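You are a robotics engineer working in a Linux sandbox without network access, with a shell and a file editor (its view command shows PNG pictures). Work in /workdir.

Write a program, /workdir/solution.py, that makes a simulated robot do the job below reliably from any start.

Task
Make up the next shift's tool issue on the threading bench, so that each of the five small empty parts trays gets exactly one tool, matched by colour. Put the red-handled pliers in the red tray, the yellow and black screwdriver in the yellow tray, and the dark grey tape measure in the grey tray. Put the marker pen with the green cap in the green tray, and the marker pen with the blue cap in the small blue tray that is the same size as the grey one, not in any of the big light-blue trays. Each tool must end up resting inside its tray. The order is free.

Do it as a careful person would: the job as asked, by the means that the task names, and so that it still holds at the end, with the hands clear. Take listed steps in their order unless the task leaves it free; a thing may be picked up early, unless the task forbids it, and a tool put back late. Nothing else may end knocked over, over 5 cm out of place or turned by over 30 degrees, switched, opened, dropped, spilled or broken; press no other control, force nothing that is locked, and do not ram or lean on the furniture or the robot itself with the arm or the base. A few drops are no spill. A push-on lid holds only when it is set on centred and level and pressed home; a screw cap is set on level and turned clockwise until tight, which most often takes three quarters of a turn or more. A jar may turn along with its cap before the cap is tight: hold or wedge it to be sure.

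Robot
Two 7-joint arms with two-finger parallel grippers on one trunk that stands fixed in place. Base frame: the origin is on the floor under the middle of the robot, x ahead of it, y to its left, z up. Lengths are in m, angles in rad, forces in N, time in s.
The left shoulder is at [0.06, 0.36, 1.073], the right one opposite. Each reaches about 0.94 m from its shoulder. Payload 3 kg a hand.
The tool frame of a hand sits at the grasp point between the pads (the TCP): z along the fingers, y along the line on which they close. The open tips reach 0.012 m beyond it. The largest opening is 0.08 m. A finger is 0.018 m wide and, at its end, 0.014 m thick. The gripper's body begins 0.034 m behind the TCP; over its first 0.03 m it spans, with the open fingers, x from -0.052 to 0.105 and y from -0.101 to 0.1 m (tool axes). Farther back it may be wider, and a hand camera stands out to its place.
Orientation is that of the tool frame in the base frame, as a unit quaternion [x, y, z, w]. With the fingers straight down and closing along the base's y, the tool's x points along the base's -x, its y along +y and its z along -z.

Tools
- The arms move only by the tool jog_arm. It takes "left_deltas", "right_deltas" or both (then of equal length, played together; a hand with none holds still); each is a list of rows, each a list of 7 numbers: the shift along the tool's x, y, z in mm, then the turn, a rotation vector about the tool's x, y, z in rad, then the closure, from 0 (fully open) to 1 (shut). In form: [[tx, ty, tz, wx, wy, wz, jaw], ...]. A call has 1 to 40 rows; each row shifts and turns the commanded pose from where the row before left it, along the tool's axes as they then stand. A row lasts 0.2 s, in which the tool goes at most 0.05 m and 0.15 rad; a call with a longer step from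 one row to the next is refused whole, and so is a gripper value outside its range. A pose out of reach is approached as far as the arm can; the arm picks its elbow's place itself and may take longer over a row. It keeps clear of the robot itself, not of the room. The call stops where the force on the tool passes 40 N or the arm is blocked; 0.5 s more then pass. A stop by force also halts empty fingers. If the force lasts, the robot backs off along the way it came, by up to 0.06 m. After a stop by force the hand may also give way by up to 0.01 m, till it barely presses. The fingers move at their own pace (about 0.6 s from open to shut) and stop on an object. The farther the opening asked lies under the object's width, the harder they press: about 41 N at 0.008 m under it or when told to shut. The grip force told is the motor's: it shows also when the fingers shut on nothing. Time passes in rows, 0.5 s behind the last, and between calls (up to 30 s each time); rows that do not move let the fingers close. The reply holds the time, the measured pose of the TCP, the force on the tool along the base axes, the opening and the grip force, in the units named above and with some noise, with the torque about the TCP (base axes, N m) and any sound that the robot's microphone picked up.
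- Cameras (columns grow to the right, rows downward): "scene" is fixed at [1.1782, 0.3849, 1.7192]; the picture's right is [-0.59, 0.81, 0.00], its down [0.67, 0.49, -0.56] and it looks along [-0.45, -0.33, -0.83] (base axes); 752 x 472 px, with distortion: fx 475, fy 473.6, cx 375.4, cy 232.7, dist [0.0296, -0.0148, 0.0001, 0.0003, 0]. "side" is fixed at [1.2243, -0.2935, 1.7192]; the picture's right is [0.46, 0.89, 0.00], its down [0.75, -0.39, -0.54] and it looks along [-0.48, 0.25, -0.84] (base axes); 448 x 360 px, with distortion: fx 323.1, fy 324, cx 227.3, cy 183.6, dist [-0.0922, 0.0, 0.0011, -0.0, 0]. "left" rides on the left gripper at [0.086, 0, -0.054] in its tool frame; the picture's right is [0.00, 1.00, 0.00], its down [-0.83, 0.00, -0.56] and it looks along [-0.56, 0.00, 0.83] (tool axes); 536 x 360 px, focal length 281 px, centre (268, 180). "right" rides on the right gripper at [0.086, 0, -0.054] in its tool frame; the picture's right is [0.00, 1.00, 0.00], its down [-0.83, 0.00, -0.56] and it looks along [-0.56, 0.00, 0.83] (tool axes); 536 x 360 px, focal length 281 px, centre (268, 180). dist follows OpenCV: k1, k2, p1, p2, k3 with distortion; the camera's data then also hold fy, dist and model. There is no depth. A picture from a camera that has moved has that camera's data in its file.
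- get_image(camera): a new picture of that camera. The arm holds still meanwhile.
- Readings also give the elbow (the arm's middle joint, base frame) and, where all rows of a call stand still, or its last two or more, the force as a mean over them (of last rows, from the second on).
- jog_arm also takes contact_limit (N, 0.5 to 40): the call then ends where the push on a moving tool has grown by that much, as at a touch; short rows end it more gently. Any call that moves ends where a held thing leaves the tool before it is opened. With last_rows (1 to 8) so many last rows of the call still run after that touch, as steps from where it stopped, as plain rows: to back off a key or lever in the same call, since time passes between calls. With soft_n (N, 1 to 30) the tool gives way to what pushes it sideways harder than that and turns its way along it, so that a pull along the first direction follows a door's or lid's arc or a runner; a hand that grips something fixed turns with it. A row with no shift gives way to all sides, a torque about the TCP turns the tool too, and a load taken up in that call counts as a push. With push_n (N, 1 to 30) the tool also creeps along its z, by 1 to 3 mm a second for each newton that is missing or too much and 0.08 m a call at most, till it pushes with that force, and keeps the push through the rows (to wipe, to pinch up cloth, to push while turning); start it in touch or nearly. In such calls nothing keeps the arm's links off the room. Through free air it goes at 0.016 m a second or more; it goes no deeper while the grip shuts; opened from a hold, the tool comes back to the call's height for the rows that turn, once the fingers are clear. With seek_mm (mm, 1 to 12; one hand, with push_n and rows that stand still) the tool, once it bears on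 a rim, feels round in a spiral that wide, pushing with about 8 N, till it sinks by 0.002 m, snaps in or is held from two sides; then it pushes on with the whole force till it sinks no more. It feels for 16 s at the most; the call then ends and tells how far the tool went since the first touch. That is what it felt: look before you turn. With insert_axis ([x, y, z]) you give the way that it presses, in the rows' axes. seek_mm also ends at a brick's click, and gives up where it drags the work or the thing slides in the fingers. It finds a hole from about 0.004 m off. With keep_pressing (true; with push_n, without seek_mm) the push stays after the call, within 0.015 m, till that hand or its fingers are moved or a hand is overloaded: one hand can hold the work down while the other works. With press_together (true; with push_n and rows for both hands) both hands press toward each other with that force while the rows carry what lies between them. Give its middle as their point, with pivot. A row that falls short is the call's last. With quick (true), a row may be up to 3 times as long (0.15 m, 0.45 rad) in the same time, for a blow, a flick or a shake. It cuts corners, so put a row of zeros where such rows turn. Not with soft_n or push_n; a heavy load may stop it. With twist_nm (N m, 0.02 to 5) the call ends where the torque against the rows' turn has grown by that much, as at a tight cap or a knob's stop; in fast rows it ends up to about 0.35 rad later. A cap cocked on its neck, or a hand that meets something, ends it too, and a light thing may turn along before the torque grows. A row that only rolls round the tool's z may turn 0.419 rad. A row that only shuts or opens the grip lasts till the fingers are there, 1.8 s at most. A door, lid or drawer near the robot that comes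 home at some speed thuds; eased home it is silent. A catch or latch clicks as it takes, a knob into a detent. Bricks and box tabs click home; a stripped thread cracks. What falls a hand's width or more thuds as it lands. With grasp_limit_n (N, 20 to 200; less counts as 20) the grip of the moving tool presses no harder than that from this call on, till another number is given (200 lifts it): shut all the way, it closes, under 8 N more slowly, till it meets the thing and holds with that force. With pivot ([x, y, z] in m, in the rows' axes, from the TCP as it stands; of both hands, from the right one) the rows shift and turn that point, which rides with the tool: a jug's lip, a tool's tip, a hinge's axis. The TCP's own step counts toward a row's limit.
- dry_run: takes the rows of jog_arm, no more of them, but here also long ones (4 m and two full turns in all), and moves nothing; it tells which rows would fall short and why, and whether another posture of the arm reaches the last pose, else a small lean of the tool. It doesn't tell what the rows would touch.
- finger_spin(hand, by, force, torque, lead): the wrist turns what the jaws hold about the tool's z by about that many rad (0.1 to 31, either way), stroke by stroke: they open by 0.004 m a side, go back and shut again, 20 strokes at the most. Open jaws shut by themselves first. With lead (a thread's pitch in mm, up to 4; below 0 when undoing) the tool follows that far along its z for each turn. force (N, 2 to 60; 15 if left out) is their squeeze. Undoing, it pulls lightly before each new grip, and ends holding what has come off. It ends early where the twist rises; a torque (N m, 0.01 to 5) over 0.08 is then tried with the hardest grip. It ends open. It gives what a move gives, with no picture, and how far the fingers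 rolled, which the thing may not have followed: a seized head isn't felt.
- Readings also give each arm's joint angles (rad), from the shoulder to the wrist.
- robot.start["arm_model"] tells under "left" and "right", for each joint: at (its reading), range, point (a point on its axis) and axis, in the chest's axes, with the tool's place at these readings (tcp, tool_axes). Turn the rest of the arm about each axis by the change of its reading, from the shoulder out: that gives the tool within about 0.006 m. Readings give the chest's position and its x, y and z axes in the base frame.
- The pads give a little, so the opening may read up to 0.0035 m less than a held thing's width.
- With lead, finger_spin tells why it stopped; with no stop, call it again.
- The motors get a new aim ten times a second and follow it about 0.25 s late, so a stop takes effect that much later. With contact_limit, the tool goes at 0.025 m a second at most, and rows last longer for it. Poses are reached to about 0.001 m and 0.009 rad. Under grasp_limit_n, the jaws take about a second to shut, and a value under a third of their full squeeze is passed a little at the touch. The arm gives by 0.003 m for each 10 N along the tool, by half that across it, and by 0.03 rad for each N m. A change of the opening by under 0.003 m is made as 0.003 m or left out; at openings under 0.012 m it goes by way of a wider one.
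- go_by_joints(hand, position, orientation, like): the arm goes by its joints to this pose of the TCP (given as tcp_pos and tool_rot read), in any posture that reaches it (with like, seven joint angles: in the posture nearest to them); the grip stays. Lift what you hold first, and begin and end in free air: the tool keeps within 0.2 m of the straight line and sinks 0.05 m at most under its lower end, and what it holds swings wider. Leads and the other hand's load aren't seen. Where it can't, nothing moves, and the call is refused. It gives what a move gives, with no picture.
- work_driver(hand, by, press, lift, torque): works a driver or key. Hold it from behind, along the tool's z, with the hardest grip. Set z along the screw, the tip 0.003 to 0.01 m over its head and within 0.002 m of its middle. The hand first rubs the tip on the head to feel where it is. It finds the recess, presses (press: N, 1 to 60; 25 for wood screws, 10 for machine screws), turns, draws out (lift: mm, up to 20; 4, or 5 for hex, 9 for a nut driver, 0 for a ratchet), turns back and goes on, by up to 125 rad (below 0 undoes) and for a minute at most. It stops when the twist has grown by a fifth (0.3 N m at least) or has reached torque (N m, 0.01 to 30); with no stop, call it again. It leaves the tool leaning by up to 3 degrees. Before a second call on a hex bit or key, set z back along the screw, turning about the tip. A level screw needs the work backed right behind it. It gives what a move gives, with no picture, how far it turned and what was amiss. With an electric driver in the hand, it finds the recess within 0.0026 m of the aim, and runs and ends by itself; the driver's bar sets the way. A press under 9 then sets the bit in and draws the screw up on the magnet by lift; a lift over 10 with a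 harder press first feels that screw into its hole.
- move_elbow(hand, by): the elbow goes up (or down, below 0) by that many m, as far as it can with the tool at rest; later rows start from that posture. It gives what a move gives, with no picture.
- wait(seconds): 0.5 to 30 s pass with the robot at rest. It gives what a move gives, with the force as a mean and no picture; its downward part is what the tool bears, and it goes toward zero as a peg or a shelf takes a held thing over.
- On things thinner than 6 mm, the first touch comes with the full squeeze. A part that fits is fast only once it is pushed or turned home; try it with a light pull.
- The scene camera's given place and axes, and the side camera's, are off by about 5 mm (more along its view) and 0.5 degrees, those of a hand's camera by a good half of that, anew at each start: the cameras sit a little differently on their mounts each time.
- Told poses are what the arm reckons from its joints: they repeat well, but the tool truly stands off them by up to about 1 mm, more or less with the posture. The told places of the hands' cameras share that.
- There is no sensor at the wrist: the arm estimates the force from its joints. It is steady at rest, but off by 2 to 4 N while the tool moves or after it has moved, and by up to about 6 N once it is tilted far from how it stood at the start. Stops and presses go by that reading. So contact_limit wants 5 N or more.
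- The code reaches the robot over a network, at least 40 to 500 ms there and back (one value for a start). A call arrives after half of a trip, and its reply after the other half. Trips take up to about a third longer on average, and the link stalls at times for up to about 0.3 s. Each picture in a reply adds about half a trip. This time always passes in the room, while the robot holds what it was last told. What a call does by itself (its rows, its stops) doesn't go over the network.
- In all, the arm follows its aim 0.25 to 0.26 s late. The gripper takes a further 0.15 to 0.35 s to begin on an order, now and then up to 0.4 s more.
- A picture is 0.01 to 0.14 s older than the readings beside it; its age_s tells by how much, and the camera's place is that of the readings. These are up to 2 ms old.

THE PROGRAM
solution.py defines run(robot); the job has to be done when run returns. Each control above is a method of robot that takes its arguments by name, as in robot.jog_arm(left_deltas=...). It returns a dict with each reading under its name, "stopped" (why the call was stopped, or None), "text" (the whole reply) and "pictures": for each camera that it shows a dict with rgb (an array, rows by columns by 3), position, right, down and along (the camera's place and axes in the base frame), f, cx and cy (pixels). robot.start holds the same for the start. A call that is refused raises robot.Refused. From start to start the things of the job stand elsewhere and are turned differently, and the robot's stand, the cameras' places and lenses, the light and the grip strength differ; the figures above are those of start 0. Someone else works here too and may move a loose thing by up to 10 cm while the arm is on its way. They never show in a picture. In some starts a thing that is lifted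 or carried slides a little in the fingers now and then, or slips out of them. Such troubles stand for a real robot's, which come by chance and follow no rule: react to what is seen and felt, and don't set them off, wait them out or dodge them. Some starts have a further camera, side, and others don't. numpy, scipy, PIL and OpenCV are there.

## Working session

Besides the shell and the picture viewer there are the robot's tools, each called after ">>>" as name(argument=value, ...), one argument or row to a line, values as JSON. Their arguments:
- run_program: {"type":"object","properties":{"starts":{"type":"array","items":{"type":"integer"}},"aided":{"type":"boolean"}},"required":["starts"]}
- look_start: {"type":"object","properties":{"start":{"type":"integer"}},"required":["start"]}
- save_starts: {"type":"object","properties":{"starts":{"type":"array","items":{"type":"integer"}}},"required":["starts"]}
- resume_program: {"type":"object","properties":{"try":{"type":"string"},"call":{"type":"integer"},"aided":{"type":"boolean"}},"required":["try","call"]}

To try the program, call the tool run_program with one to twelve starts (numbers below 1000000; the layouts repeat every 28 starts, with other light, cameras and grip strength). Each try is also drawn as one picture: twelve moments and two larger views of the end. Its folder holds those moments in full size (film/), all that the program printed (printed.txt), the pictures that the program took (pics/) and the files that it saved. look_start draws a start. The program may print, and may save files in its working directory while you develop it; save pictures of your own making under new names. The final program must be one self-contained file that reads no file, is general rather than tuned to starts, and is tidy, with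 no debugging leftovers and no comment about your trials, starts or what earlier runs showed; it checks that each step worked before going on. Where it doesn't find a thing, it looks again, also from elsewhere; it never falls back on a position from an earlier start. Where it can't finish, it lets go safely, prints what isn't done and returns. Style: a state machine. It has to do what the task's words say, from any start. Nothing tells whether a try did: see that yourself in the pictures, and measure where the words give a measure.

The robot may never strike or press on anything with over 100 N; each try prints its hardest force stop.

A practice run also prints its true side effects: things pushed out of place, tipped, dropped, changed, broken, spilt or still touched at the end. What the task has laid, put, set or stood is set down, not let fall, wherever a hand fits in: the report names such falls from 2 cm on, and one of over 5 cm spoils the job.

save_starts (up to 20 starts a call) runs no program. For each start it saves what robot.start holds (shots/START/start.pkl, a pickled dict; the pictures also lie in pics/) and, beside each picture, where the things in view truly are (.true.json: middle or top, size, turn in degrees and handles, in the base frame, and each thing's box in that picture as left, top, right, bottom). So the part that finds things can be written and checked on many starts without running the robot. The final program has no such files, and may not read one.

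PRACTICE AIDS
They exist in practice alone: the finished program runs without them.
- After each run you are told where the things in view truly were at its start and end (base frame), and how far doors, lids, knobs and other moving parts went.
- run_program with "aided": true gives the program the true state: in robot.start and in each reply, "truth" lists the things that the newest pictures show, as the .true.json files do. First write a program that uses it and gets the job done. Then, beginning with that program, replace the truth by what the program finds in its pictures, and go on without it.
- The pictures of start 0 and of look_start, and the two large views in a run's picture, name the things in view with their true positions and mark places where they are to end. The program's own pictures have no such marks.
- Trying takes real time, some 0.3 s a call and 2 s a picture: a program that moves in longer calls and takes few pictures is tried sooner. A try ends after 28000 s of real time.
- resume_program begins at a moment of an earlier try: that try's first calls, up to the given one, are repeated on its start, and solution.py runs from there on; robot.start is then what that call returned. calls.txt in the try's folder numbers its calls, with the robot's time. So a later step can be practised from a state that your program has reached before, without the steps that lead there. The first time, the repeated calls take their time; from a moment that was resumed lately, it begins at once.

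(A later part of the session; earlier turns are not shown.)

```bash
cd /workdir; cat dev/p2_vision.py
```

```text
# ---------------------------------------------------------------- pictures

def convex(pixels):
    return cv2.convexHull(np.clip(pixels, -4000, 4000).astype(np.float32))[:, 0]


def fill(image, polygon, value):
    cv2.fillConvexPoly(image, np.round(polygon * 16).astype(np.int32), value, cv2.LINE_8, 4)


def disc(radius):
    return cv2.getStructuringElement(cv2.MORPH_ELLIPSE, (2 * radius + 1,) * 2)


def sample(image, pixels):
    return cv2.remap(image, pixels.astype(np.float32), None, cv2.INTER_LINEAR)


def material_maps(image):
    """How much each pixel of a white-balanced picture looks like each material."""
    hue, saturation, value = cv2.split(cv2.cvtColor(image, cv2.COLOR_RGB2HSV))
    chroma = saturation * value
    red, green, blue = cv2.split(np.log(cv2.GaussianBlur(image, (0, 0), 1.0) + 8))

    def tint(centre, half):
        return ramp(np.abs((hue - centre + 180) % 360 - 180), half + 12, half)

    vivid = ramp(saturation, 0.15, 0.27) * ramp(chroma, 12, 24)
    neutral = ramp(saturation, 0.28, 0.14)
    maps = {
        "red": tint(0, 13) * vivid,
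        "green": tint(130, 32) * vivid,
        "blue": tint(212, 30) * vivid,
        "yellow": tint(55, 15) * np.maximum(ramp(chroma, 45, 70),
                                            ramp(chroma, 10, 25) * ramp(value, 180, 220)),
        "brown": (ramp(red - blue, 0.06, 0.14) * ramp(red - green, 0.02, 0.07)
                  * ramp(saturation, 0.6, 0.45) * ramp(value, 205, 165)),
        "white": neutral * ramp(value, 100, 170),
        "grey": neutral * ramp(value, 85, 155),
        "steel": ramp(saturation, 0.36, 0.2),
        "dark": ramp(value, 190, 135) * ramp(saturation, 0.65, 0.45),
    }
    maps["disc"] = neutral * (1 - maps["brown"])
    return {name: likeness.astype(np.float32) for name, likeness in maps.items()}


class View:
    """A picture as a pinhole camera sees it.

    clear marks the pixels that show the room, walls the height at which they meet a tray's wall.
    """

    def __init__(self, picture, bench, gains=None):
        self.focal = np.array([picture["f"], picture.get("fy", picture["f"])])
        self.centre = np.array([picture["cx"], picture["cy"]]) - 0.5
        axes = np.array([picture["right"], picture["down"], picture["along"]]).T
        self.told = frame(picture["position"])
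        self.told[:3, :3] = Rotation.from_matrix(axes).as_matrix()
        self.pose = self.told
        image = np.ascontiguousarray(picture["rgb"])
        if "dist" in picture:
            lens = np.diag([*self.focal, 1.0])
            lens[:2, 2] = self.centre
            image = cv2.undistort(image, lens, np.array(picture["dist"], float))
        image = cv2.GaussianBlur(image.astype(np.float32), (0, 0), 0.7)
        self.clear = np.pad(np.ones(np.subtract(image.shape[:2], 4), np.float32), 2)
        self.walls = np.zeros_like(self.clear)
        self.gains = self.white_balance(image, bench) if gains is None else gains
        self.image = image * self.gains
        self.materials = material_maps(self.image)

    def white_balance(self, image, bench):
        """Channel gains that make the bench top neutral."""
        spots = lattice(np.arange(0.63, 1.0, 0.01), np.arange(-0.55, 0.55, 0.01), [bench])[:, :, 0]
        colours = sample(image, self.project(spots)).reshape(-1, 3)
        top = colours.max(1)
        dull = colours[(top > 25) & (top < 170) & (np.ptp(colours, axis=1) < 0.25 * top)]
        if len(dull) < 50:
            return np.ones(3, np.float32)
        return (1 / np.median(dull / dull.mean(1, keepdims=True), axis=0)).astype(np.float32)

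    def correct(self, mount):
        self.pose = self.told @ motion(mount)

    def local(self, points):
        return (points - self.pose[:3, 3]) @ self.pose[:3, :3]

    def project(self, points):
        local = self.local(points)
        return local[..., :2] / np.maximum(local[..., 2:], 0.01) * self.focal + self.centre

    def ground(self, pixels, height):
        """Where the rays of these pixels meet a level plane."""
        rays = np.c_[(pixels - self.centre) / self.focal, np.ones(len(pixels))]
        rays = rays @ self.pose[:3, :3].T
        return self.pose[:3, 3] + rays * ((height - self.pose[2, 3]) / rays[:, 2:])

    def shows(self, pixels, heights):
        """Whether these pixels can show something that lies at these heights."""
        return (sample(self.clear, pixels) > 0.9) & (sample(self.walls, pixels) < heights)

    def hide(self, points):
        """Marks the pixels of a convex solid as not clear."""
        covered = np.zeros(self.clear.shape, np.uint8)
        fill(covered, convex(self.project(points)), 1)
        self.clear = self.clear * (1 - cv2.dilate(covered, disc(4)))

    def add_walls(self, tray):
        for height, *sides in tray.shape.sections:
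            sides = [placed(tray.pose, side) for side in sides]
            if self.local(sides[0])[:, 2].min() > 0.01:
                ring = np.zeros_like(self.walls)
                for side, value in zip(sides, (tray.pose[2, 3] + height, 0)):
                    fill(ring, convex(self.project(side)), value)
                self.walls = np.maximum(self.walls, ring)

    def hide_fingers(self, tool, opening):
        for side in (1, -1):
            points = finger_points(opening, side)
            self.hide(placed(tool, points[FINGER[:, 2] > -0.006]))
            self.hide(placed(tool, points[FINGER[:, 2] < 0] * (1.25, 1, 1)))

    def silhouettes(self, shape, pose):
        """(material, corner points, their pixels) round each part, from the farthest part on."""
        found = []
        for material, points in shape.parts:
            world = placed(pose, points)
            pixels = self.project(world)
            if self.local(world)[:, 2].min() > 0.01:
                ring = cv2.convexHull(pixels.astype(np.float32), returnPoints=False)[:, 0]
                distance = np.linalg.norm(world.mean(0) - self.pose[:3, 3])
                found.append((distance, material, points[ring], pixels[ring]))
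        return [entry[1:] for entry in sorted(found, key=lambda entry: -entry[0])]


# ---------------------------------------------------------------- camera calibration

PATCH = 12    # half the side of a matched patch, in mm


def bench_texture(view, grid):
    """The bench top as seen from straight above, without shading, and where that is usable."""
    pixels = view.project(grid)
    image = sample(view.image, pixels)
    usable = view.shows(pixels, grid[..., 2]) & (np.ptp(image, axis=2) < 0.25 * image.max(2) + 8)
    grey = np.log(image.mean(2) + 10)
    texture = cv2.GaussianBlur(grey, (0, 0), 1.0) - cv2.GaussianBlur(grey, (0, 0), 6)
    return texture, cv2.erode(usable.astype(np.uint8), np.ones((2 * PATCH + 1,) * 2, np.uint8))


def matching_spots(first, second, reach):
    """Rows of (row, column, row shift, column shift) of patches found in both textures."""
    border = PATCH + reach
    shared = np.pad((first[1] & second[1])[border:-border, border:-border], border)
    corners = cv2.goodFeaturesToTrack(first[0], 60, 0.003, PATCH, mask=shared, blockSize=7)
    spots = []
    for column, row in [] if corners is None else corners[:, 0].astype(int):
        patch, window = (texture[row - half:row + half + 1, column - half:column + half + 1]
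                         for texture, half in ((first[0], PATCH), (second[0], border)))
        match = cv2.matchTemplate(window, patch, cv2.TM_CCOEFF_NORMED)
        _, peak, _, (u, v) = cv2.minMaxLoc(match)
        if peak > 0.8 and 0 < u < 2 * reach and 0 < v < 2 * reach:
            fine = [0.5 * (a - b) / min(a + b - 2 * peak, -1e-6) for a, b in
                    (match[[v - 1, v + 1], u], match[v, [u - 1, u + 1]])]
            spots.append((row, column, v - reach + fine[0], u - reach + fine[1]))
    return np.array(spots).reshape(-1, 4)


def calibrate(views, side):
    """The error of a hand camera's mount and the bench's height that make its views agree.

    Returns None where the views share too little of the bench.
    """
    unknown = np.r_[np.zeros(6), BENCH_HEIGHT]
    xs, ys = np.arange(0.615, 1.0, 0.001), np.arange(-0.3, 0.3, 0.001) + 0.3 * side
    pairs = []

    def misfit(values):
        for view in views:
            view.correct(values)
        gaps = [(a.ground(in_a, values[6]) - b.ground(in_b, values[6]))[:, :2].ravel() / 0.0007
                for a, in_a, b, in_b in pairs]
        return np.concatenate([values[:3] / 0.003, values[3:6] / 0.006, *gaps])

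    for reach, loss in ((16, "soft_l1"), (5, "cauchy")):
        misfit(unknown)
        grid = lattice(xs, ys, [unknown[6]])[:, :, 0]
        textures = [bench_texture(view, grid) for view in views]
        pairs = []
        for i, j in zip(*np.triu_indices(len(views), 1)):
            spots = matching_spots(textures[i], textures[j], reach)
            here = grid[spots[:, 0].astype(int), spots[:, 1].astype(int)]
            there = here + np.c_[spots[:, 2:] * 0.001, np.zeros(len(spots))]
            pairs.append((views[i], views[i].project(here), views[j], views[j].project(there)))
        if sum(len(pair[1]) for pair in pairs) < 40:
            return None
        unknown = least_squares(misfit, unknown, loss=loss, x_scale=0.003).x
    return (unknown[:6], unknown[6]) if np.median(np.abs(misfit(unknown))) < 1.5 else None


def bench_end(view, side, bench):
    """The y of the bench's end on one side: the first edge that crosses its whole depth."""
    ys = side * np.arange(0.5, 0.74, 0.002)
    grid = lattice(np.arange(0.64, 1.0, 0.005), ys, [bench])[:, :, 0]
    image = np.log(sample(view.image, view.project(grid)) + 20)
    steps = np.percentile(np.abs(image[:, 3:] - image[:, :-3]).max(2), 35, axis=0)
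    return ys[1 + np.argmax(steps > 0.5 * steps.max())]


# ---------------------------------------------------------------- finding things

CELL = 0.003        # size of a cell of the top-down search
ON_BENCH = np.array([0.02, 0.02, 0.0003, 0.002, 0.002, 0.2])     # freedom of a pose in a fit
NEARLY_KNOWN = np.array([0.002, 0.002, 0.0003, 0.002, 0.002, 0.02])
PROPPED = np.array([0.02, 0.02, 0.01, 0.3, 0.2, 0.2])
IN_HAND = np.array([0.006, 0.001, 0.0015, 0.03, 0.12, 0.03])


def colour_agreement(shape, pose, views):
    """How well each part shows its material, and its surroundings don't."""
    sums = {}
    for view in views:
        labels, heights = np.zeros(view.clear.shape, np.uint8), np.zeros_like(view.walls)
        names = list(view.materials)
        for material, points, pixels in view.silhouettes(shape, pose):
            if material in names:
                fill(labels, pixels, names.index(material) + 1)
                fill(heights, pixels, placed(pose, points)[:, 2].mean() + 0.004)
        width = 0.005 * view.focal[0] / max(apart(pose, view.pose), 0.1)
        margin = np.ones((2 * round(width) + 1,) * 2, np.uint8)
        border = cv2.dilate(labels, margin) * (labels == 0)
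        shown = (view.clear > 0) & (view.walls < cv2.dilate(heights, margin))
        for label in np.unique(labels[labels > 0]):
            likeness = view.materials[names[label - 1]]
            zones = [(zone == label) & shown for zone in (labels, border)]
            total = np.array([(likeness[zone].sum(), zone.sum()) for zone in zones])
            sums[label] = sums.get(label, 0) + total
    rates = [inner[0] / inner[1] - 0.5 * outer[0] / max(outer[1], 1)
             for inner, outer in sums.values() if inner[1] > 30]
    return math.exp(np.log(np.maximum(rates, 0.02)).mean()) if rates else 0.0


def outline_samples(shape, pose, view):
    """Points along the model's visible edges: (in the model, outward normals, materials)."""
    parts = view.silhouettes(shape, pose)
    sides = []
    for _, _, pixels in parts:
        along = np.roll(pixels, -1, 0) - pixels
        length = np.maximum(np.linalg.norm(along, axis=1), 1e-6)
        sides.append((length, np.c_[along[:, 1], -along[:, 0]] / length[:, None]))
    spacing = max(3.0, sum(min(length.sum(), 3000) for length, _ in sides) / 500)
    found = [(np.zeros((0, 3)), np.zeros((0, 2)), np.zeros(0, str))]
    for i, ((material, points, _), (length, normals)) in enumerate(zip(parts, sides)):
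        ends = np.cumsum(length)
        marks = np.arange(spacing / 2, ends[-1], max(spacing, ends[-1] / 600))
        k = np.searchsorted(ends, marks)
        if not len(k):
            continue
        share = ((ends[k] - marks) / length[k])[:, None]
        spots = points[k] * share + np.roll(points, -1, 0)[k] * (1 - share)
        world = placed(pose, spots)
        pixels = view.project(world)
        keep = view.shows(pixels[None], world[:, 2] + 0.004)[0]
        for j, (other, _, corners) in enumerate(parts):
            if j > i or (j < i and other == material):
                beyond = (pixels + normals[k])[:, None] - corners
                keep &= (beyond * sides[j][1]).sum(2).max(1) > 0
        found.append((spots[keep], normals[k][keep], np.full(keep.sum(), material)))
    return [np.concatenate(column) for column in zip(*found)]


def edge_profiles(shape, pose, view, offsets):
    """Across each outline sample, the contrast at these pixel offsets, the same weighted by the
    materials on both sides, and how the sample moves across the edge with the pose."""
    points, normals, materials = outline_samples(shape, pose, view)
    if not len(points):
        return np.zeros((0, len(offsets))), np.zeros((0, len(offsets))), np.zeros((0, 6))
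    world = placed(pose, points)
    pixels = view.project(world)

    def across(shift):
        return pixels[:, None] + (offsets + shift)[:, None] * normals[:, None]

    inner, outer = sample(view.image, across(-1)), sample(view.image, across(1))
    contrast = np.linalg.norm(inner - outer, axis=2) / ((inner + outer).mean(2) / 2 + 60)
    for shift in (-2, 2):
        contrast *= view.shows(across(shift), world[:, 2:] + 0.008)
    strength = contrast.copy()
    for material in set(materials) & set(view.materials):
        rows, likeness = materials == material, view.materials[material]
        strength[rows] *= ((0.3 + 0.7 * sample(likeness, across(-2.5)[rows]))
                           * (1 - 0.4 * sample(likeness, across(2.5)[rows])))
    slopes = [((view.project(placed(pose @ motion(1e-4 * unit), points)) - pixels) * normals).sum(1)
              for unit in np.eye(6)]
    return contrast, strength, np.transpose(slopes) / 1e-4


def fit(shape, guess, views, freedom=ON_BENCH, reaches=(10, 5, 3), pivot=(0.0, 0.0, 0.0)):
    """Moves a model from a guess until its outline lies on the edges in the views.

    freedom tells how far it is likely to shift along and turn about its axes, at the pivot.
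    """
    lever = np.eye(6)
    lever[:3, 3:] = np.cross(np.eye(3), pivot)
    pose, weight = guess, np.linalg.inv(lever @ np.diag(freedom ** 2) @ lever.T)
    for reach in (*reaches, None):
        offsets = np.arange(-1.5, 1.6, 0.5) if reach is None else np.arange(-reach, reach + 0.1, 0.5)
        contrast, strength, slopes = (np.concatenate(column) for column in zip(
            *[edge_profiles(shape, pose, view, offsets) for view in views]))
        if len(slopes) < 25:
            return Thing(shape, pose)
        if reach is None:
            edges = ramp(contrast.max(1), 0.04, 0.1).mean()
            return Thing(shape, pose, colour_agreement(shape, pose, views), float(edges))
        so_far, step = step_between(guess, pose), np.zeros(6)
        for blur in np.linspace(0.7, 0.35, 8) * reach:
            miss = offsets - (slopes @ step)[:, None]
            pull = strength ** 3 * np.exp(-0.5 * (miss / blur) ** 2)
            target = (pull @ offsets) / (pull.sum(1) + 1e-12)
            trust = pull.max(1) / (pull.max(1) + 0.08 ** 3)
            trust *= 30 / len(trust) / (blur ** 2 + (target - slopes @ step) ** 2)
            step = np.linalg.solve(slopes.T @ (trust[:, None] * slopes) + weight,
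                                   slopes.T @ (trust * target) - weight @ so_far)
        pose = pose @ motion(step)


def top_view_kernels(shape, yaw):
    """For each material, the weights that rate a place by its colours from straight above."""
    size = 2 * math.ceil(np.linalg.norm(shape.points[:, :2], axis=1).max() / CELL) + 7
    labels = np.zeros((3 * size,) * 2, np.uint8)
    names = sorted({material for material, _ in shape.parts} - {"plain", "disc"})
    for material, points in sorted(shape.parts, key=lambda part: part[1][:, 2].max()):
        if material != "plain":
            cells = placed(frame(yaw=yaw), points)[:, 1::-1] * 3 / CELL + 3 * size // 2
            fill(labels, convex(cells), names.index(material) + 1 if material in names else 255)
    border = cv2.dilate(labels * (labels < 255), disc(6)) * (labels == 0)
    kernels = {}
    for label, name in enumerate(names, 1):
        inner, outer = labels == label, border == label
        weights = (inner / inner.sum() - 0.5 * outer / outer.sum()).astype(np.float32)
        kernels[name] = weights.reshape(size, 3, size, 3).sum((1, 3))
    return kernels


def likely_poses(shape, views, bench, count):
    """The level poses at which the colours seen from above best suit a model."""
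    xs, ys = np.arange(*AREA_X, CELL), np.arange(*AREA_Y, CELL)
    grid = lattice(xs, ys, [bench + shape.face])[:, :, 0]
    seen = []
    for view in views:
        pixels = view.project(grid)
        nearness = np.linalg.norm(view.local(grid), axis=2).astype(np.float32) ** -6
        seen.append((view, pixels, view.shows(pixels, grid[..., 2] + 0.004) * nearness))
    cover = np.maximum(sum(weight for _, _, weight in seen), 1e-3)
    maps = {name: sum(sample(view.materials[name], pixels) * weight for view, pixels, weight in seen)
            / cover for name in top_view_kernels(shape, 0.0)}
    yaws = np.radians(np.arange(0, 180 if shape.symmetric else 360, 6))
    scores = []
    for yaw in yaws:
        rates = [cv2.filter2D(maps[name], -1, kernel, borderType=cv2.BORDER_CONSTANT)
                 for name, kernel in top_view_kernels(shape, yaw).items()]
        scores.append(np.maximum(rates, 0.02).prod(0) ** (1 / len(rates)))
    scores = np.array(scores) * ((xs > BENCH_X[0]) & (xs < BENCH_X[1]))[:, None]
    poses = []
    while len(poses) < count and scores.max() > 0.2:
        turn, row, column = np.unravel_index(scores.argmax(), scores.shape)
        poses.append(frame((xs[row], ys[column], bench + shape.rest), yaws[turn]))
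        scores[np.arange(turn - 4, turn + 5) % len(yaws),
               max(row - 8, 0):row + 9, max(column - 8, 0):column + 9] = 0
    return poses


def best_of(things):
    return max(things, key=lambda thing: thing.merit, default=None)


def refit(thing, views, freedom=ON_BENCH):
    """The best of the fits that begin at a thing's pose and a little to each side of it."""
    shifts = ((0, 0, 0), (0.007, 0, 0), (-0.007, 0, 0), (0, 0.007, 0), (0, -0.007, 0))
    fits = [fit(thing.shape, thing.pose @ frame(shift), views, freedom) for shift in shifts]
    return max(fits, key=lambda found: found.merit - 4 * apart(found.pose, thing.pose))
```

```bash
cd /workdir; cat dev/p3_plan.py
```

```text
# ---------------------------------------------------------------- what is known of the bench

class Bench:
    """The bench's height and ends, and the trays and tools last seen on it, by name."""
    TRAVEL = 0.09      # the lowest point of a travelling hand keeps this far over the bench
    FENCE = 0.12       # height of what stands beyond the bench's ends

    def __init__(self):
        self.height, self.ends = BENCH_HEIGHT, (-0.55, 0.55)
        self.trays, self.tools = {}, {}
        self.fallen = set()      # tools that left the fingers without being set down
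        self.misses = []         # poses of the hand at which a grasp failed

    def things(self, but=None):
        return [thing for name, thing in {**self.trays, **self.tools}.items() if name != but]

    def support(self, position):
        """The height of the surface under a place: the bench or the floor of a tray."""
        in_tray = any(tray.shape.room(tray.local(position)) > 0 for tray in self.trays.values())
        return self.height + TrayShape.FLOOR * in_tray

    def clearance(self, points, but=None):
        """Distance of points from all that stands on the bench and beyond its ends."""
        short_of_end = np.minimum(points[..., 1] - self.ends[0], self.ends[1] - points[..., 1])
        distance = corner_distance(short_of_end + 0.04, points[..., 2] - self.height - self.FENCE)
        for thing in self.things(but):
            local = thing.local(points)
            near = ((np.abs(local[..., 0]) < thing.shape.half[0] + 0.03)
                    & (np.abs(local[..., 1]) < thing.shape.half[1] + 0.03))
            distance[near] = np.minimum(distance[near], thing.shape.distance(local[near]))
        return distance

    def travelling(self, pose, points):
        """The pose, raised or lowered until the points that ride with it are at travel height."""
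        return raised(pose, self.height + self.TRAVEL - placed(pose, points)[:, 2].min())

    def short_of_edges(self, points):
        """How far points keep inside the bench's edges."""
        x, y = points[..., 0], points[..., 1]
        return np.min([x - BENCH_X[0], BENCH_X[1] - x, y - self.ends[0], self.ends[1] - y], axis=0)

    def rests_in_tray(self, name):
        """Whether a tool was seen on the floor of its own tray."""
        if name not in self.tools or TRAY_OF[name] not in self.trays:
            return False
        tool, tray = self.tools[name], self.trays[TRAY_OF[name]]
        outline = tray.local(tool.outline())
        return (tray.shape.room(outline).min() > -0.008
                and outline[:, 2].max() < TrayShape.FLOOR + tool.shape.rest + 0.015)

    def is_done(self, name):
        return self.rests_in_tray(name) and name not in self.fallen

    def find_tray(self, name, views):
        shape = TRAYS[name]
        tray = best_of([fit(shape, pose, views)
                        for pose in likely_poses(shape, views, self.height, 3)])
        tray = tray and refit(tray, views)
        return tray if tray and tray.credible else None

    def review_trays(self, view, position):
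        """Corrects the trays that stand close to a place by what a view shows of them."""
        for name, tray in self.trays.items():
            if tray.shape.beside(tray.local(position)) < 0.06:
                found = fit(tray.shape, tray.pose, [view], NEARLY_KNOWN)
                self.trays[name] = found if found.credible else tray

    def with_walls(self, views):
        """Copies of the views that know what the trays' walls hide."""
        views = [copy.copy(view) for view in views]
        for view, tray in itertools.product(views, self.trays.values()):
            view.add_walls(tray)
        return views

    def has_room(self, tool):
        """Whether a tool can lie there: not through a wall, the bench or a tool found before."""
        spine = placed(tool.pose, np.outer(np.linspace(-0.9, 0.9, 40), (tool.shape.half[0], 0, 0)))
        return (spine[:, 2].min() > self.height - 0.002
                and all(tray.shape.distance(tray.local(spine)).min() > -0.001
                        for tray in self.trays.values())
                and all((other.shape.beside(other.local(tool.outline())) < 0.004).mean() < 0.6
                        for other in self.tools.values()))

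    def best_fits(self, fits, views, freedom):
        """The best few of these fits that are possible, each refined."""
        fits = sorted(filter(self.has_room, fits), key=lambda tool: -tool.merit)[:2]
        fits = [refit(tool, views, freedom) for tool in fits if tool.merit > 1.0]
        return [tool for tool in fits if tool.credible and self.has_room(tool)]

    def candidates(self, name, views):
        """Where a tool may be: flat on the bench or in a tray, or else propped on something."""
        level = []
        for shape in TOOLS[name]:
            fits = [fit(shape, raised(pose, self.support(pose[:3, 3]) - self.height), views)
                    for pose in likely_poses(shape, views, self.height, 4)]
            level += self.best_fits(fits, views, ON_BENCH)
            if any(tool.edges > 0.96 and tool.merit > 1.5 for tool in level):
                return level
        shape = TOOLS[name][0]
        fits = [fit(shape, pose @ frame(pitch=pitch), views, PROPPED, (12, 8, 5, 3))
                for height, slope in ((0.02, 0.3), (0.045, 0.5))
                for pose in likely_poses(shape, views, self.height + height, 3)
                for pitch in (-slope, 0.0, slope)]
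        least = max([tool.merit + 0.05 for tool in level], default=0)
        return level + [tool for tool in self.best_fits(fits, views, PROPPED) if tool.merit > least]

    def read(self, views):
        """Finds the trays and tools anew; tells whether all are there."""
        self.trays = {name: tray for name in TRAYS if (tray := self.find_tray(name, views))}
        self.tools, views = {}, self.with_walls(views)
        found = [(name, tool) for name in TOOLS for tool in self.candidates(name, views)]
        for name, tool in sorted(found, key=lambda entry: -entry[1].merit):
            if name not in self.tools and self.has_room(tool):
                self.tools[name] = tool
        return len(self.things()) == len(TRAYS) + len(TOOLS)


# ---------------------------------------------------------------- an arm

class Arm:
    """An arm's newest readings, its camera's calibration, and what it can reach."""
    SHOULDER = np.array([0.06, 0.36, 0.0])     # of the left arm, from the chest
    HAND, WRIST_OFFSET, SPAN = 0.207, 0.088, 0.715
    TWIST_MIDDLE, TWIST_RANGE = -0.785, 2.6

    def __init__(self, name, side, readings):
        self.name, self.side = name, side
        self.shoulder = np.array(readings["chest position"]) + self.SHOULDER * (1, side, 1)
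        self.mount, self.gains = np.zeros(6), None
        self.opening = MAX_OPENING
        self.update(readings)

    def update(self, readings):
        self.pose = frame(readings[self.name + "_tcp_pos"])
        self.pose[:3, :3] = Rotation.from_quat(readings[self.name + "_tool_rot"]).as_matrix()
        self.gap = readings[self.name + "_finger_gap"]
        self.joints = readings[self.name + "_joint angles"]

    def may_reach(self, thing):
        return np.linalg.norm(thing.pose[:2, 3] - self.shoulder[:2]) < 0.96

    def hub(self, poses):
        """From the shoulder to where the last two joints meet the tool's axis."""
        return poses[..., :3, 3] - self.HAND * poses[..., :3, 2] - self.shoulder

    def yaw(self, poses):
        """The hand's turn about its axis as the wrist makes it, and the middle of its range."""
        hub, upright = self.hub(poses), poses @ DOWN
        middle = np.arctan2(hub[..., 1], hub[..., 0]) + self.side * self.TWIST_MIDDLE
        yaw = np.arctan2(upright[..., 1, 0] - upright[..., 0, 1],
                         upright[..., 0, 0] + upright[..., 1, 1])
        return middle + wrapped(yaw - middle), middle

    def spare(self, poses):
        """How much reach (m) and wrist twist (rad) are left at these poses."""
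        hub = self.hub(poses)
        depth = (hub * poses[..., :3, 2]).sum(-1)
        span = np.hypot(depth, np.sqrt((hub ** 2).sum(-1) - depth ** 2) - self.WRIST_OFFSET)
        return self.SPAN - span, self.TWIST_RANGE - np.abs(np.subtract(*self.yaw(poses)))

    def stance(self, pose):
        """Position, lean (a rotation vector) and yaw: the terms in which paths run straight."""
        yaw = self.yaw(pose)[0]
        lean = Rotation.from_matrix((pose @ DOWN @ frame(yaw=-yaw))[:3, :3]).as_rotvec()
        return np.r_[pose[:3, 3], lean, yaw]

    def station(self, x, y, z, yaw, lean):
        """A pose to look from, given for the right arm with y outward; lean points it ahead."""
        return frame((x, self.side * y, z), pitch=-lean) @ frame(yaw=-self.side * yaw) @ DOWN

    def rows(self, targets, pace, turn):
        """Rows of jog_arm that lead through these poses, at most pace (m) and turn (rad) each."""
        poses = [self.pose]
        for target in targets:
            start, end = self.stance(poses[-1]), self.stance(target)
            count = math.ceil(max(apart(poses[-1], target) / pace, 1,
                                  np.linalg.norm(end[3:] - start[3:]) / turn))
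            poses += [motion(stance) @ frame(yaw=stance[6]) @ DOWN
                      for stance in np.linspace(start, end, count + 1)[1:]]
        return [self.row(step_between(*pair)) for pair in zip(poses, poses[1:])]

    def row(self, step=np.zeros(6)):
        return np.r_[1000 * step[:3], step[3:], 1 - self.opening / MAX_OPENING].tolist()


# ---------------------------------------------------------------- planning

IMPOSSIBLE = 100.0      # a plan that costs this much breaks a limit
RELEASE_PLAY = 0.007    # how much wider than the tool the fingers open to let go
TRUSTED = 1.5           # the merit from which a fit in the fingers is believed
LOOK_BACK = frame((0.0, 0.0, -0.12))    # from a grasp to the pose from which it is checked


def strain(spare, scale, weight):
    """The cost of having only so much to spare before a limit."""
    return np.where(spare > 0, weight * np.exp(-np.abs(spare) / scale),
                    IMPOSSIBLE + weight - 20 * spare / scale)


def cheapest(cost, bounds):
    """Minimises a cost within bounds by evolution; cost takes one array for each variable."""
    random = np.random.default_rng(0)
    low, high = np.transpose(bounds)
    crowd = random.uniform(low, high, (400, len(low)))
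    costs = cost(*crowd.T)
    for spread in np.geomspace(0.3, 0.02, 22):
        best = np.argsort(costs)[:20]
        first, second, third = crowd[random.choice(best, (3, 120))]
        noise = random.normal(0, spread, first.shape) * (random.random(first.shape) < 0.25)
        children = np.clip(first + 0.6 * (second - third) + noise * (high - low), low, high)
        crowd, costs = np.vstack([crowd[best], children]), np.r_[costs[best], cost(*children.T)]
    return crowd[costs.argmin()], costs.min()


@dataclass
class Grip:
    """hold is the hand's pose in the tool's axes once it is held, grasp the same on the bench."""
    hold: np.ndarray
    grasp: np.ndarray
    width: float
    opening: float


class Errand:
    """One tool's way to its tray, or to a free spot on the bench, in the hand of one arm."""

    def __init__(self, bench, name, arm, spot=None):
        self.bench, self.name, self.arm, self.spot = bench, name, arm, spot
        self.tool = bench.tools[name]
        self.shape = self.tool.shape.squeezed
        self.grip = self.set_down = None
        self.cost = math.inf
        self.bias = np.eye(4)     # from the held tool to where its fit to a picture lies

    def is_held(self):
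        return 0.5 * self.grip.width - 0.003 < self.arm.gap < self.grip.width + 0.008

    def load(self):
        """Points of the hand and of the tool in it, in the hand's axes."""
        return np.vstack([hand_points(self.grip.width),
                          placed(np.linalg.inv(self.grip.hold), self.shape.points)])

    def held_pose(self):
        return self.arm.pose @ np.linalg.inv(self.grip.hold)

    def hide_tool(self, view):
        for _, points in self.shape.parts:
            view.hide(placed(self.held_pose(), points))

    def fit_in_hand(self, view, slides):
        """The best fit of the tool in the fingers, where it may have slid or drooped."""
        pivot, pose = self.grip.hold[:3, 3], self.held_pose() @ self.bias
        moves = [(slide, 0.0) for slide in slides] + [(0.0, 0.15), (0.0, -0.15)]
        fits = [fit(self.shape, pose @ frame(pivot + (slide, 0, 0), pitch=droop) @ frame(-pivot),
                    [view], IN_HAND, (16, 8, 4, 3), pivot) for slide, droop in moves]
        return max(fits, key=lambda tool: tool.merit - 3 * apart(tool.pose, pose))

    def note_hold(self, view):
        """Learns how the tool looks when just gripped; a large offset means that it was moved."""
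        tool = self.fit_in_hand(view, (0.0, 0.01, -0.01, 0.025, -0.025, 0.04, -0.04))
        if tool.credible and apart(tool.pose, self.held_pose()) < 0.014:
            self.bias = np.linalg.inv(self.held_pose()) @ tool.pose
        elif tool.merit > TRUSTED:
            self.grip.hold = np.linalg.inv(tool.pose) @ self.arm.pose

    def measure_hold(self, view):
        """Corrects the hold by how far the tool has moved in the fingers."""
        tool = self.fit_in_hand(view, (0.0, 0.01, -0.01))
        if tool.merit > TRUSTED:
            self.grip.hold = self.bias @ np.linalg.inv(tool.pose) @ self.arm.pose

    def way_up(self):
        """Poses up to travel height; near the bench's edge they first lead inward, low down."""
        bench, middle = self.bench, self.held_pose()[:2, 3]
        low, high = np.transpose([BENCH_X, bench.ends])
        inward = np.clip(middle, low + 0.1, high - 0.1) - middle
        poses = frame(np.outer(np.linspace(0, 1, 9), (*inward, 0))) @ raised(self.arm.pose, 0.012)
        free = ((bench.clearance(placed(poses, self.load()), self.name).min(-1) > 0.015)
                & (self.arm.spare(poses)[0] > 0.005))
        last = poses[max(np.cumprod(free).sum() - 1, 0)]
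        return [poses[0], last, bench.travelling(last, self.load())]

    def fall(self):
        """How far the tool would fall if it were let go now."""
        return self.held_pose()[2, 3] - self.shape.rest - self.site()[0][2, 3]

    def pose_cost(self, poses, opening, support):
        """What it costs to have the hand at these poses: its reach, lean and clearance."""
        reach, twist = self.arm.spare(poses)
        lean = np.arccos(np.clip(-poses[..., 2, 2], -1, 1))
        points = placed(poses, hand_points(opening))
        return (strain(reach, 0.008, 5) + strain(twist, 0.15, 4) + 3 * lean ** 2
                + strain(0.65 - lean, 0.05, 2)
                + strain(points[..., 2].min(-1) - support - 0.002, 0.001, 1)
                + strain(self.bench.clearance(points, self.name).min(-1) - 0.001, 0.003, 10))

    def grip_from(self, flip, choice, pitch, roll, bite, play):
        """Grips with the costs that are their own."""
        shape, choice = self.shape, np.asarray(choice, int)
        place, width, cost = shape.grips[choice].T
        loose_width = self.tool.shape.grips[choice, 1]
        tip = np.stack([place, 0 * place, 0.009 * np.abs(np.sin(pitch)) - bite], -1)
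        hold = frame(tip, flip, pitch) @ frame((0, 0, TIP)) @ DOWN
        play = np.minimum(play, (MAX_OPENING - loose_width) / 2)
        opening = loose_width + 2 * play
        cost = cost + 4 * ramp(bite, *shape.bite) ** 2 + strain(play - 0.003, 0.003, 4)
        return Grip(hold, frame(roll=roll) @ hold, width, opening), cost + 8 * roll ** 2

    def grip_bounds(self):
        shape = self.shape
        roll = 0.4 * shape.rolls
        return [(0, len(shape.grips) - 0.01), (-0.6, 0.6), (-roll, roll), sorted(shape.bite),
                (0.0035, max(0.014, shape.top * 0.6))]

    def grasp_cost(self, grip):
        poses = self.tool.pose @ grip.grasp
        misses = sum(apart(poses, miss) < 0.007 for miss in self.bench.misses)
        return (self.pose_cost(poses, grip.opening, self.bench.support(self.tool.pose[:3, 3]))
                + strain(self.arm.spare(poses @ LOOK_BACK)[0], 0.004, 1) + 10 * misses)

    def site(self):
        """The middle of the surface to set the tool on, and how far from it the tool may lie."""
        if self.spot is not None:
            return frame((0.72, self.spot, self.bench.height)), (0.08, 0.15, math.pi / 2)
        tray = self.bench.trays[TRAY_OF[self.name]]
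        turn = 0.9 if self.shape.half[0] > tray.shape.floor[1] else math.pi / 2
        return raised(tray.pose, TrayShape.FLOOR), (*tray.shape.floor - self.shape.half, turn)

    def room(self, points):
        """How far points keep from where the tool must not lie."""
        if self.spot is None:
            tray = self.bench.trays[TRAY_OF[self.name]]
            return tray.shape.room(tray.local(points)) + 0.002
        gaps = [thing.shape.beside(thing.local(points)) for thing in self.bench.things(self.name)]
        return 0.3 * (np.min([*gaps, self.bench.short_of_edges(points)], axis=0) - 0.01)

    def set_down_from(self, grip, turn, x, y, yaw, pitch, roll, drop):
        """The hand's poses at which to let go, with their costs."""
        shape, site = self.shape, self.site()[0]
        aslant = np.abs([pitch, roll * (not shape.rolls)])
        fall = drop + shape.half @ np.sin(aslant)
        tool = site @ frame(np.stack([x, y, shape.rest + fall], -1), turn + yaw, pitch, roll)
        cost = ((fall / 0.008) ** 2 + shape.poise * (aslant ** 2).sum(0) + strain(0.04 - fall, 0.003, 5)
                + strain(self.room(placed(tool, shape.outline)).min(-1), 0.004, 5))
        hand = tool @ grip.hold
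        return hand, cost + self.pose_cost(hand, grip.width + RELEASE_PLAY, site[2, 3])

    def set_down_bounds(self):
        reaches = [max(reach, 0.004) for reach in self.site()[1]]
        return [(-reach, reach) for reach in (*reaches, 0.5, 0.6)] + [(0.0, 0.035)]

    def plan(self):
        """Chooses the grip and the set-down together."""
        for (flip, flip_cost), turn in itertools.product(self.shape.turns, (0.0, math.pi)):
            def cost(*values):
                grip, grip_cost = self.grip_from(flip, *values[:5])
                return (flip_cost + grip_cost + self.grasp_cost(grip)
                        + self.set_down_from(grip, turn, *values[5:])[1])

            values, total = cheapest(cost, self.grip_bounds() + self.set_down_bounds())
            if total < self.cost:
                self.grip, self.cost = self.grip_from(flip, *values[:5])[0], total
                self.set_down = self.set_down_from(self.grip, turn, *values[5:])[0]
        return self

    def plan_set_down(self):
        """Chooses the set-down for the tool as it is held; tells whether there is one."""
        choices = []
        for turn in (0.0, math.pi):
            values, total = cheapest(lambda *values: self.set_down_from(self.grip, turn, *values)[1],
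                                     self.set_down_bounds())
            pose = self.set_down_from(self.grip, turn, *values)[0]
            swing = abs(self.arm.yaw(pose)[0] - self.arm.yaw(self.set_down)[0])
            choices.append((total + swing, pose))
        total, pose = min(choices, key=lambda choice: choice[0])
        if total < IMPOSSIBLE:
            self.set_down = pose
        return total < IMPOSSIBLE


class Drag(Errand):
    """A stroke of the shut fingertips on top of a tool that is too hemmed in to be gripped."""
    TIPS = np.array([0.007, 0.012])     # the part of their ends that may bear on it

    def __init__(self, bench, name, arm, spot=None):
        super().__init__(bench, name, arm, spot)
        self.stroke = None

    def crowding(self, shift):
        """The cost of how close the tool would lie to other things after a shift."""
        outline = self.tool.outline() + shift[..., None, :]
        gaps = np.minimum(self.bench.clearance(outline, self.name), 0.03)
        return (100 * np.exp(-gaps / 0.01).mean(-1)
                + strain(self.bench.short_of_edges(outline).min(-1), 0.01, 10))

    def stroke_from(self, yaw, pitch, roll, x, y, shift_x, shift_y):
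        """The hand's pose on the tool and its stroke, which is longer where the tool rolls."""
        tool, bearing = self.tool, np.stack([x, y], -1)
        hand = (frame(placed(tool.pose, tool.shape.crown)[0], 0.0, pitch, roll) @ frame(yaw=yaw)
                @ DOWN @ frame(np.stack([-x, -y, 0 * x - TIP], -1)))
        shift, across = np.stack([shift_x, shift_y, 0 * x], -1), tool.pose[:3, 1] * (1, 1, 0)
        rolled = np.multiply.outer(shift @ across, across) * tool.shape.rolls
        bearing = bearing - (rolled[..., None, :] @ hand[..., :3, :2])[..., 0, :]
        grip = Grip(None, np.linalg.inv(tool.pose) @ hand, 0.0, 0.0)
        cost = (self.grasp_cost(grip) + 10 * (pitch ** 2 + roll ** 2)
                + self.pose_cost(frame(shift + rolled) @ hand, 0.0, self.bench.height)
                + strain((self.TIPS - np.abs(bearing)).min(-1), 0.002, 2)
                + 60 * np.linalg.norm(shift, axis=-1) + self.crowding(shift))
        return grip, shift + rolled, cost

    def plan(self):
        """Chooses the stroke; one that gains no room counts as impossible."""
        reaches = (2 * math.pi, 0.5, 0.5, *self.TIPS, 0.035, 0.035)
        values, total = cheapest(lambda *values: self.stroke_from(*values)[2],
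                                 [(-reach, reach) for reach in reaches])
        self.grip, self.stroke, _ = self.stroke_from(*values)
        before, after = self.crowding(np.zeros(3)), self.crowding(np.r_[values[5:], 0.0])
        self.cost = total - after if after < before - 2 else math.inf
        return self
```

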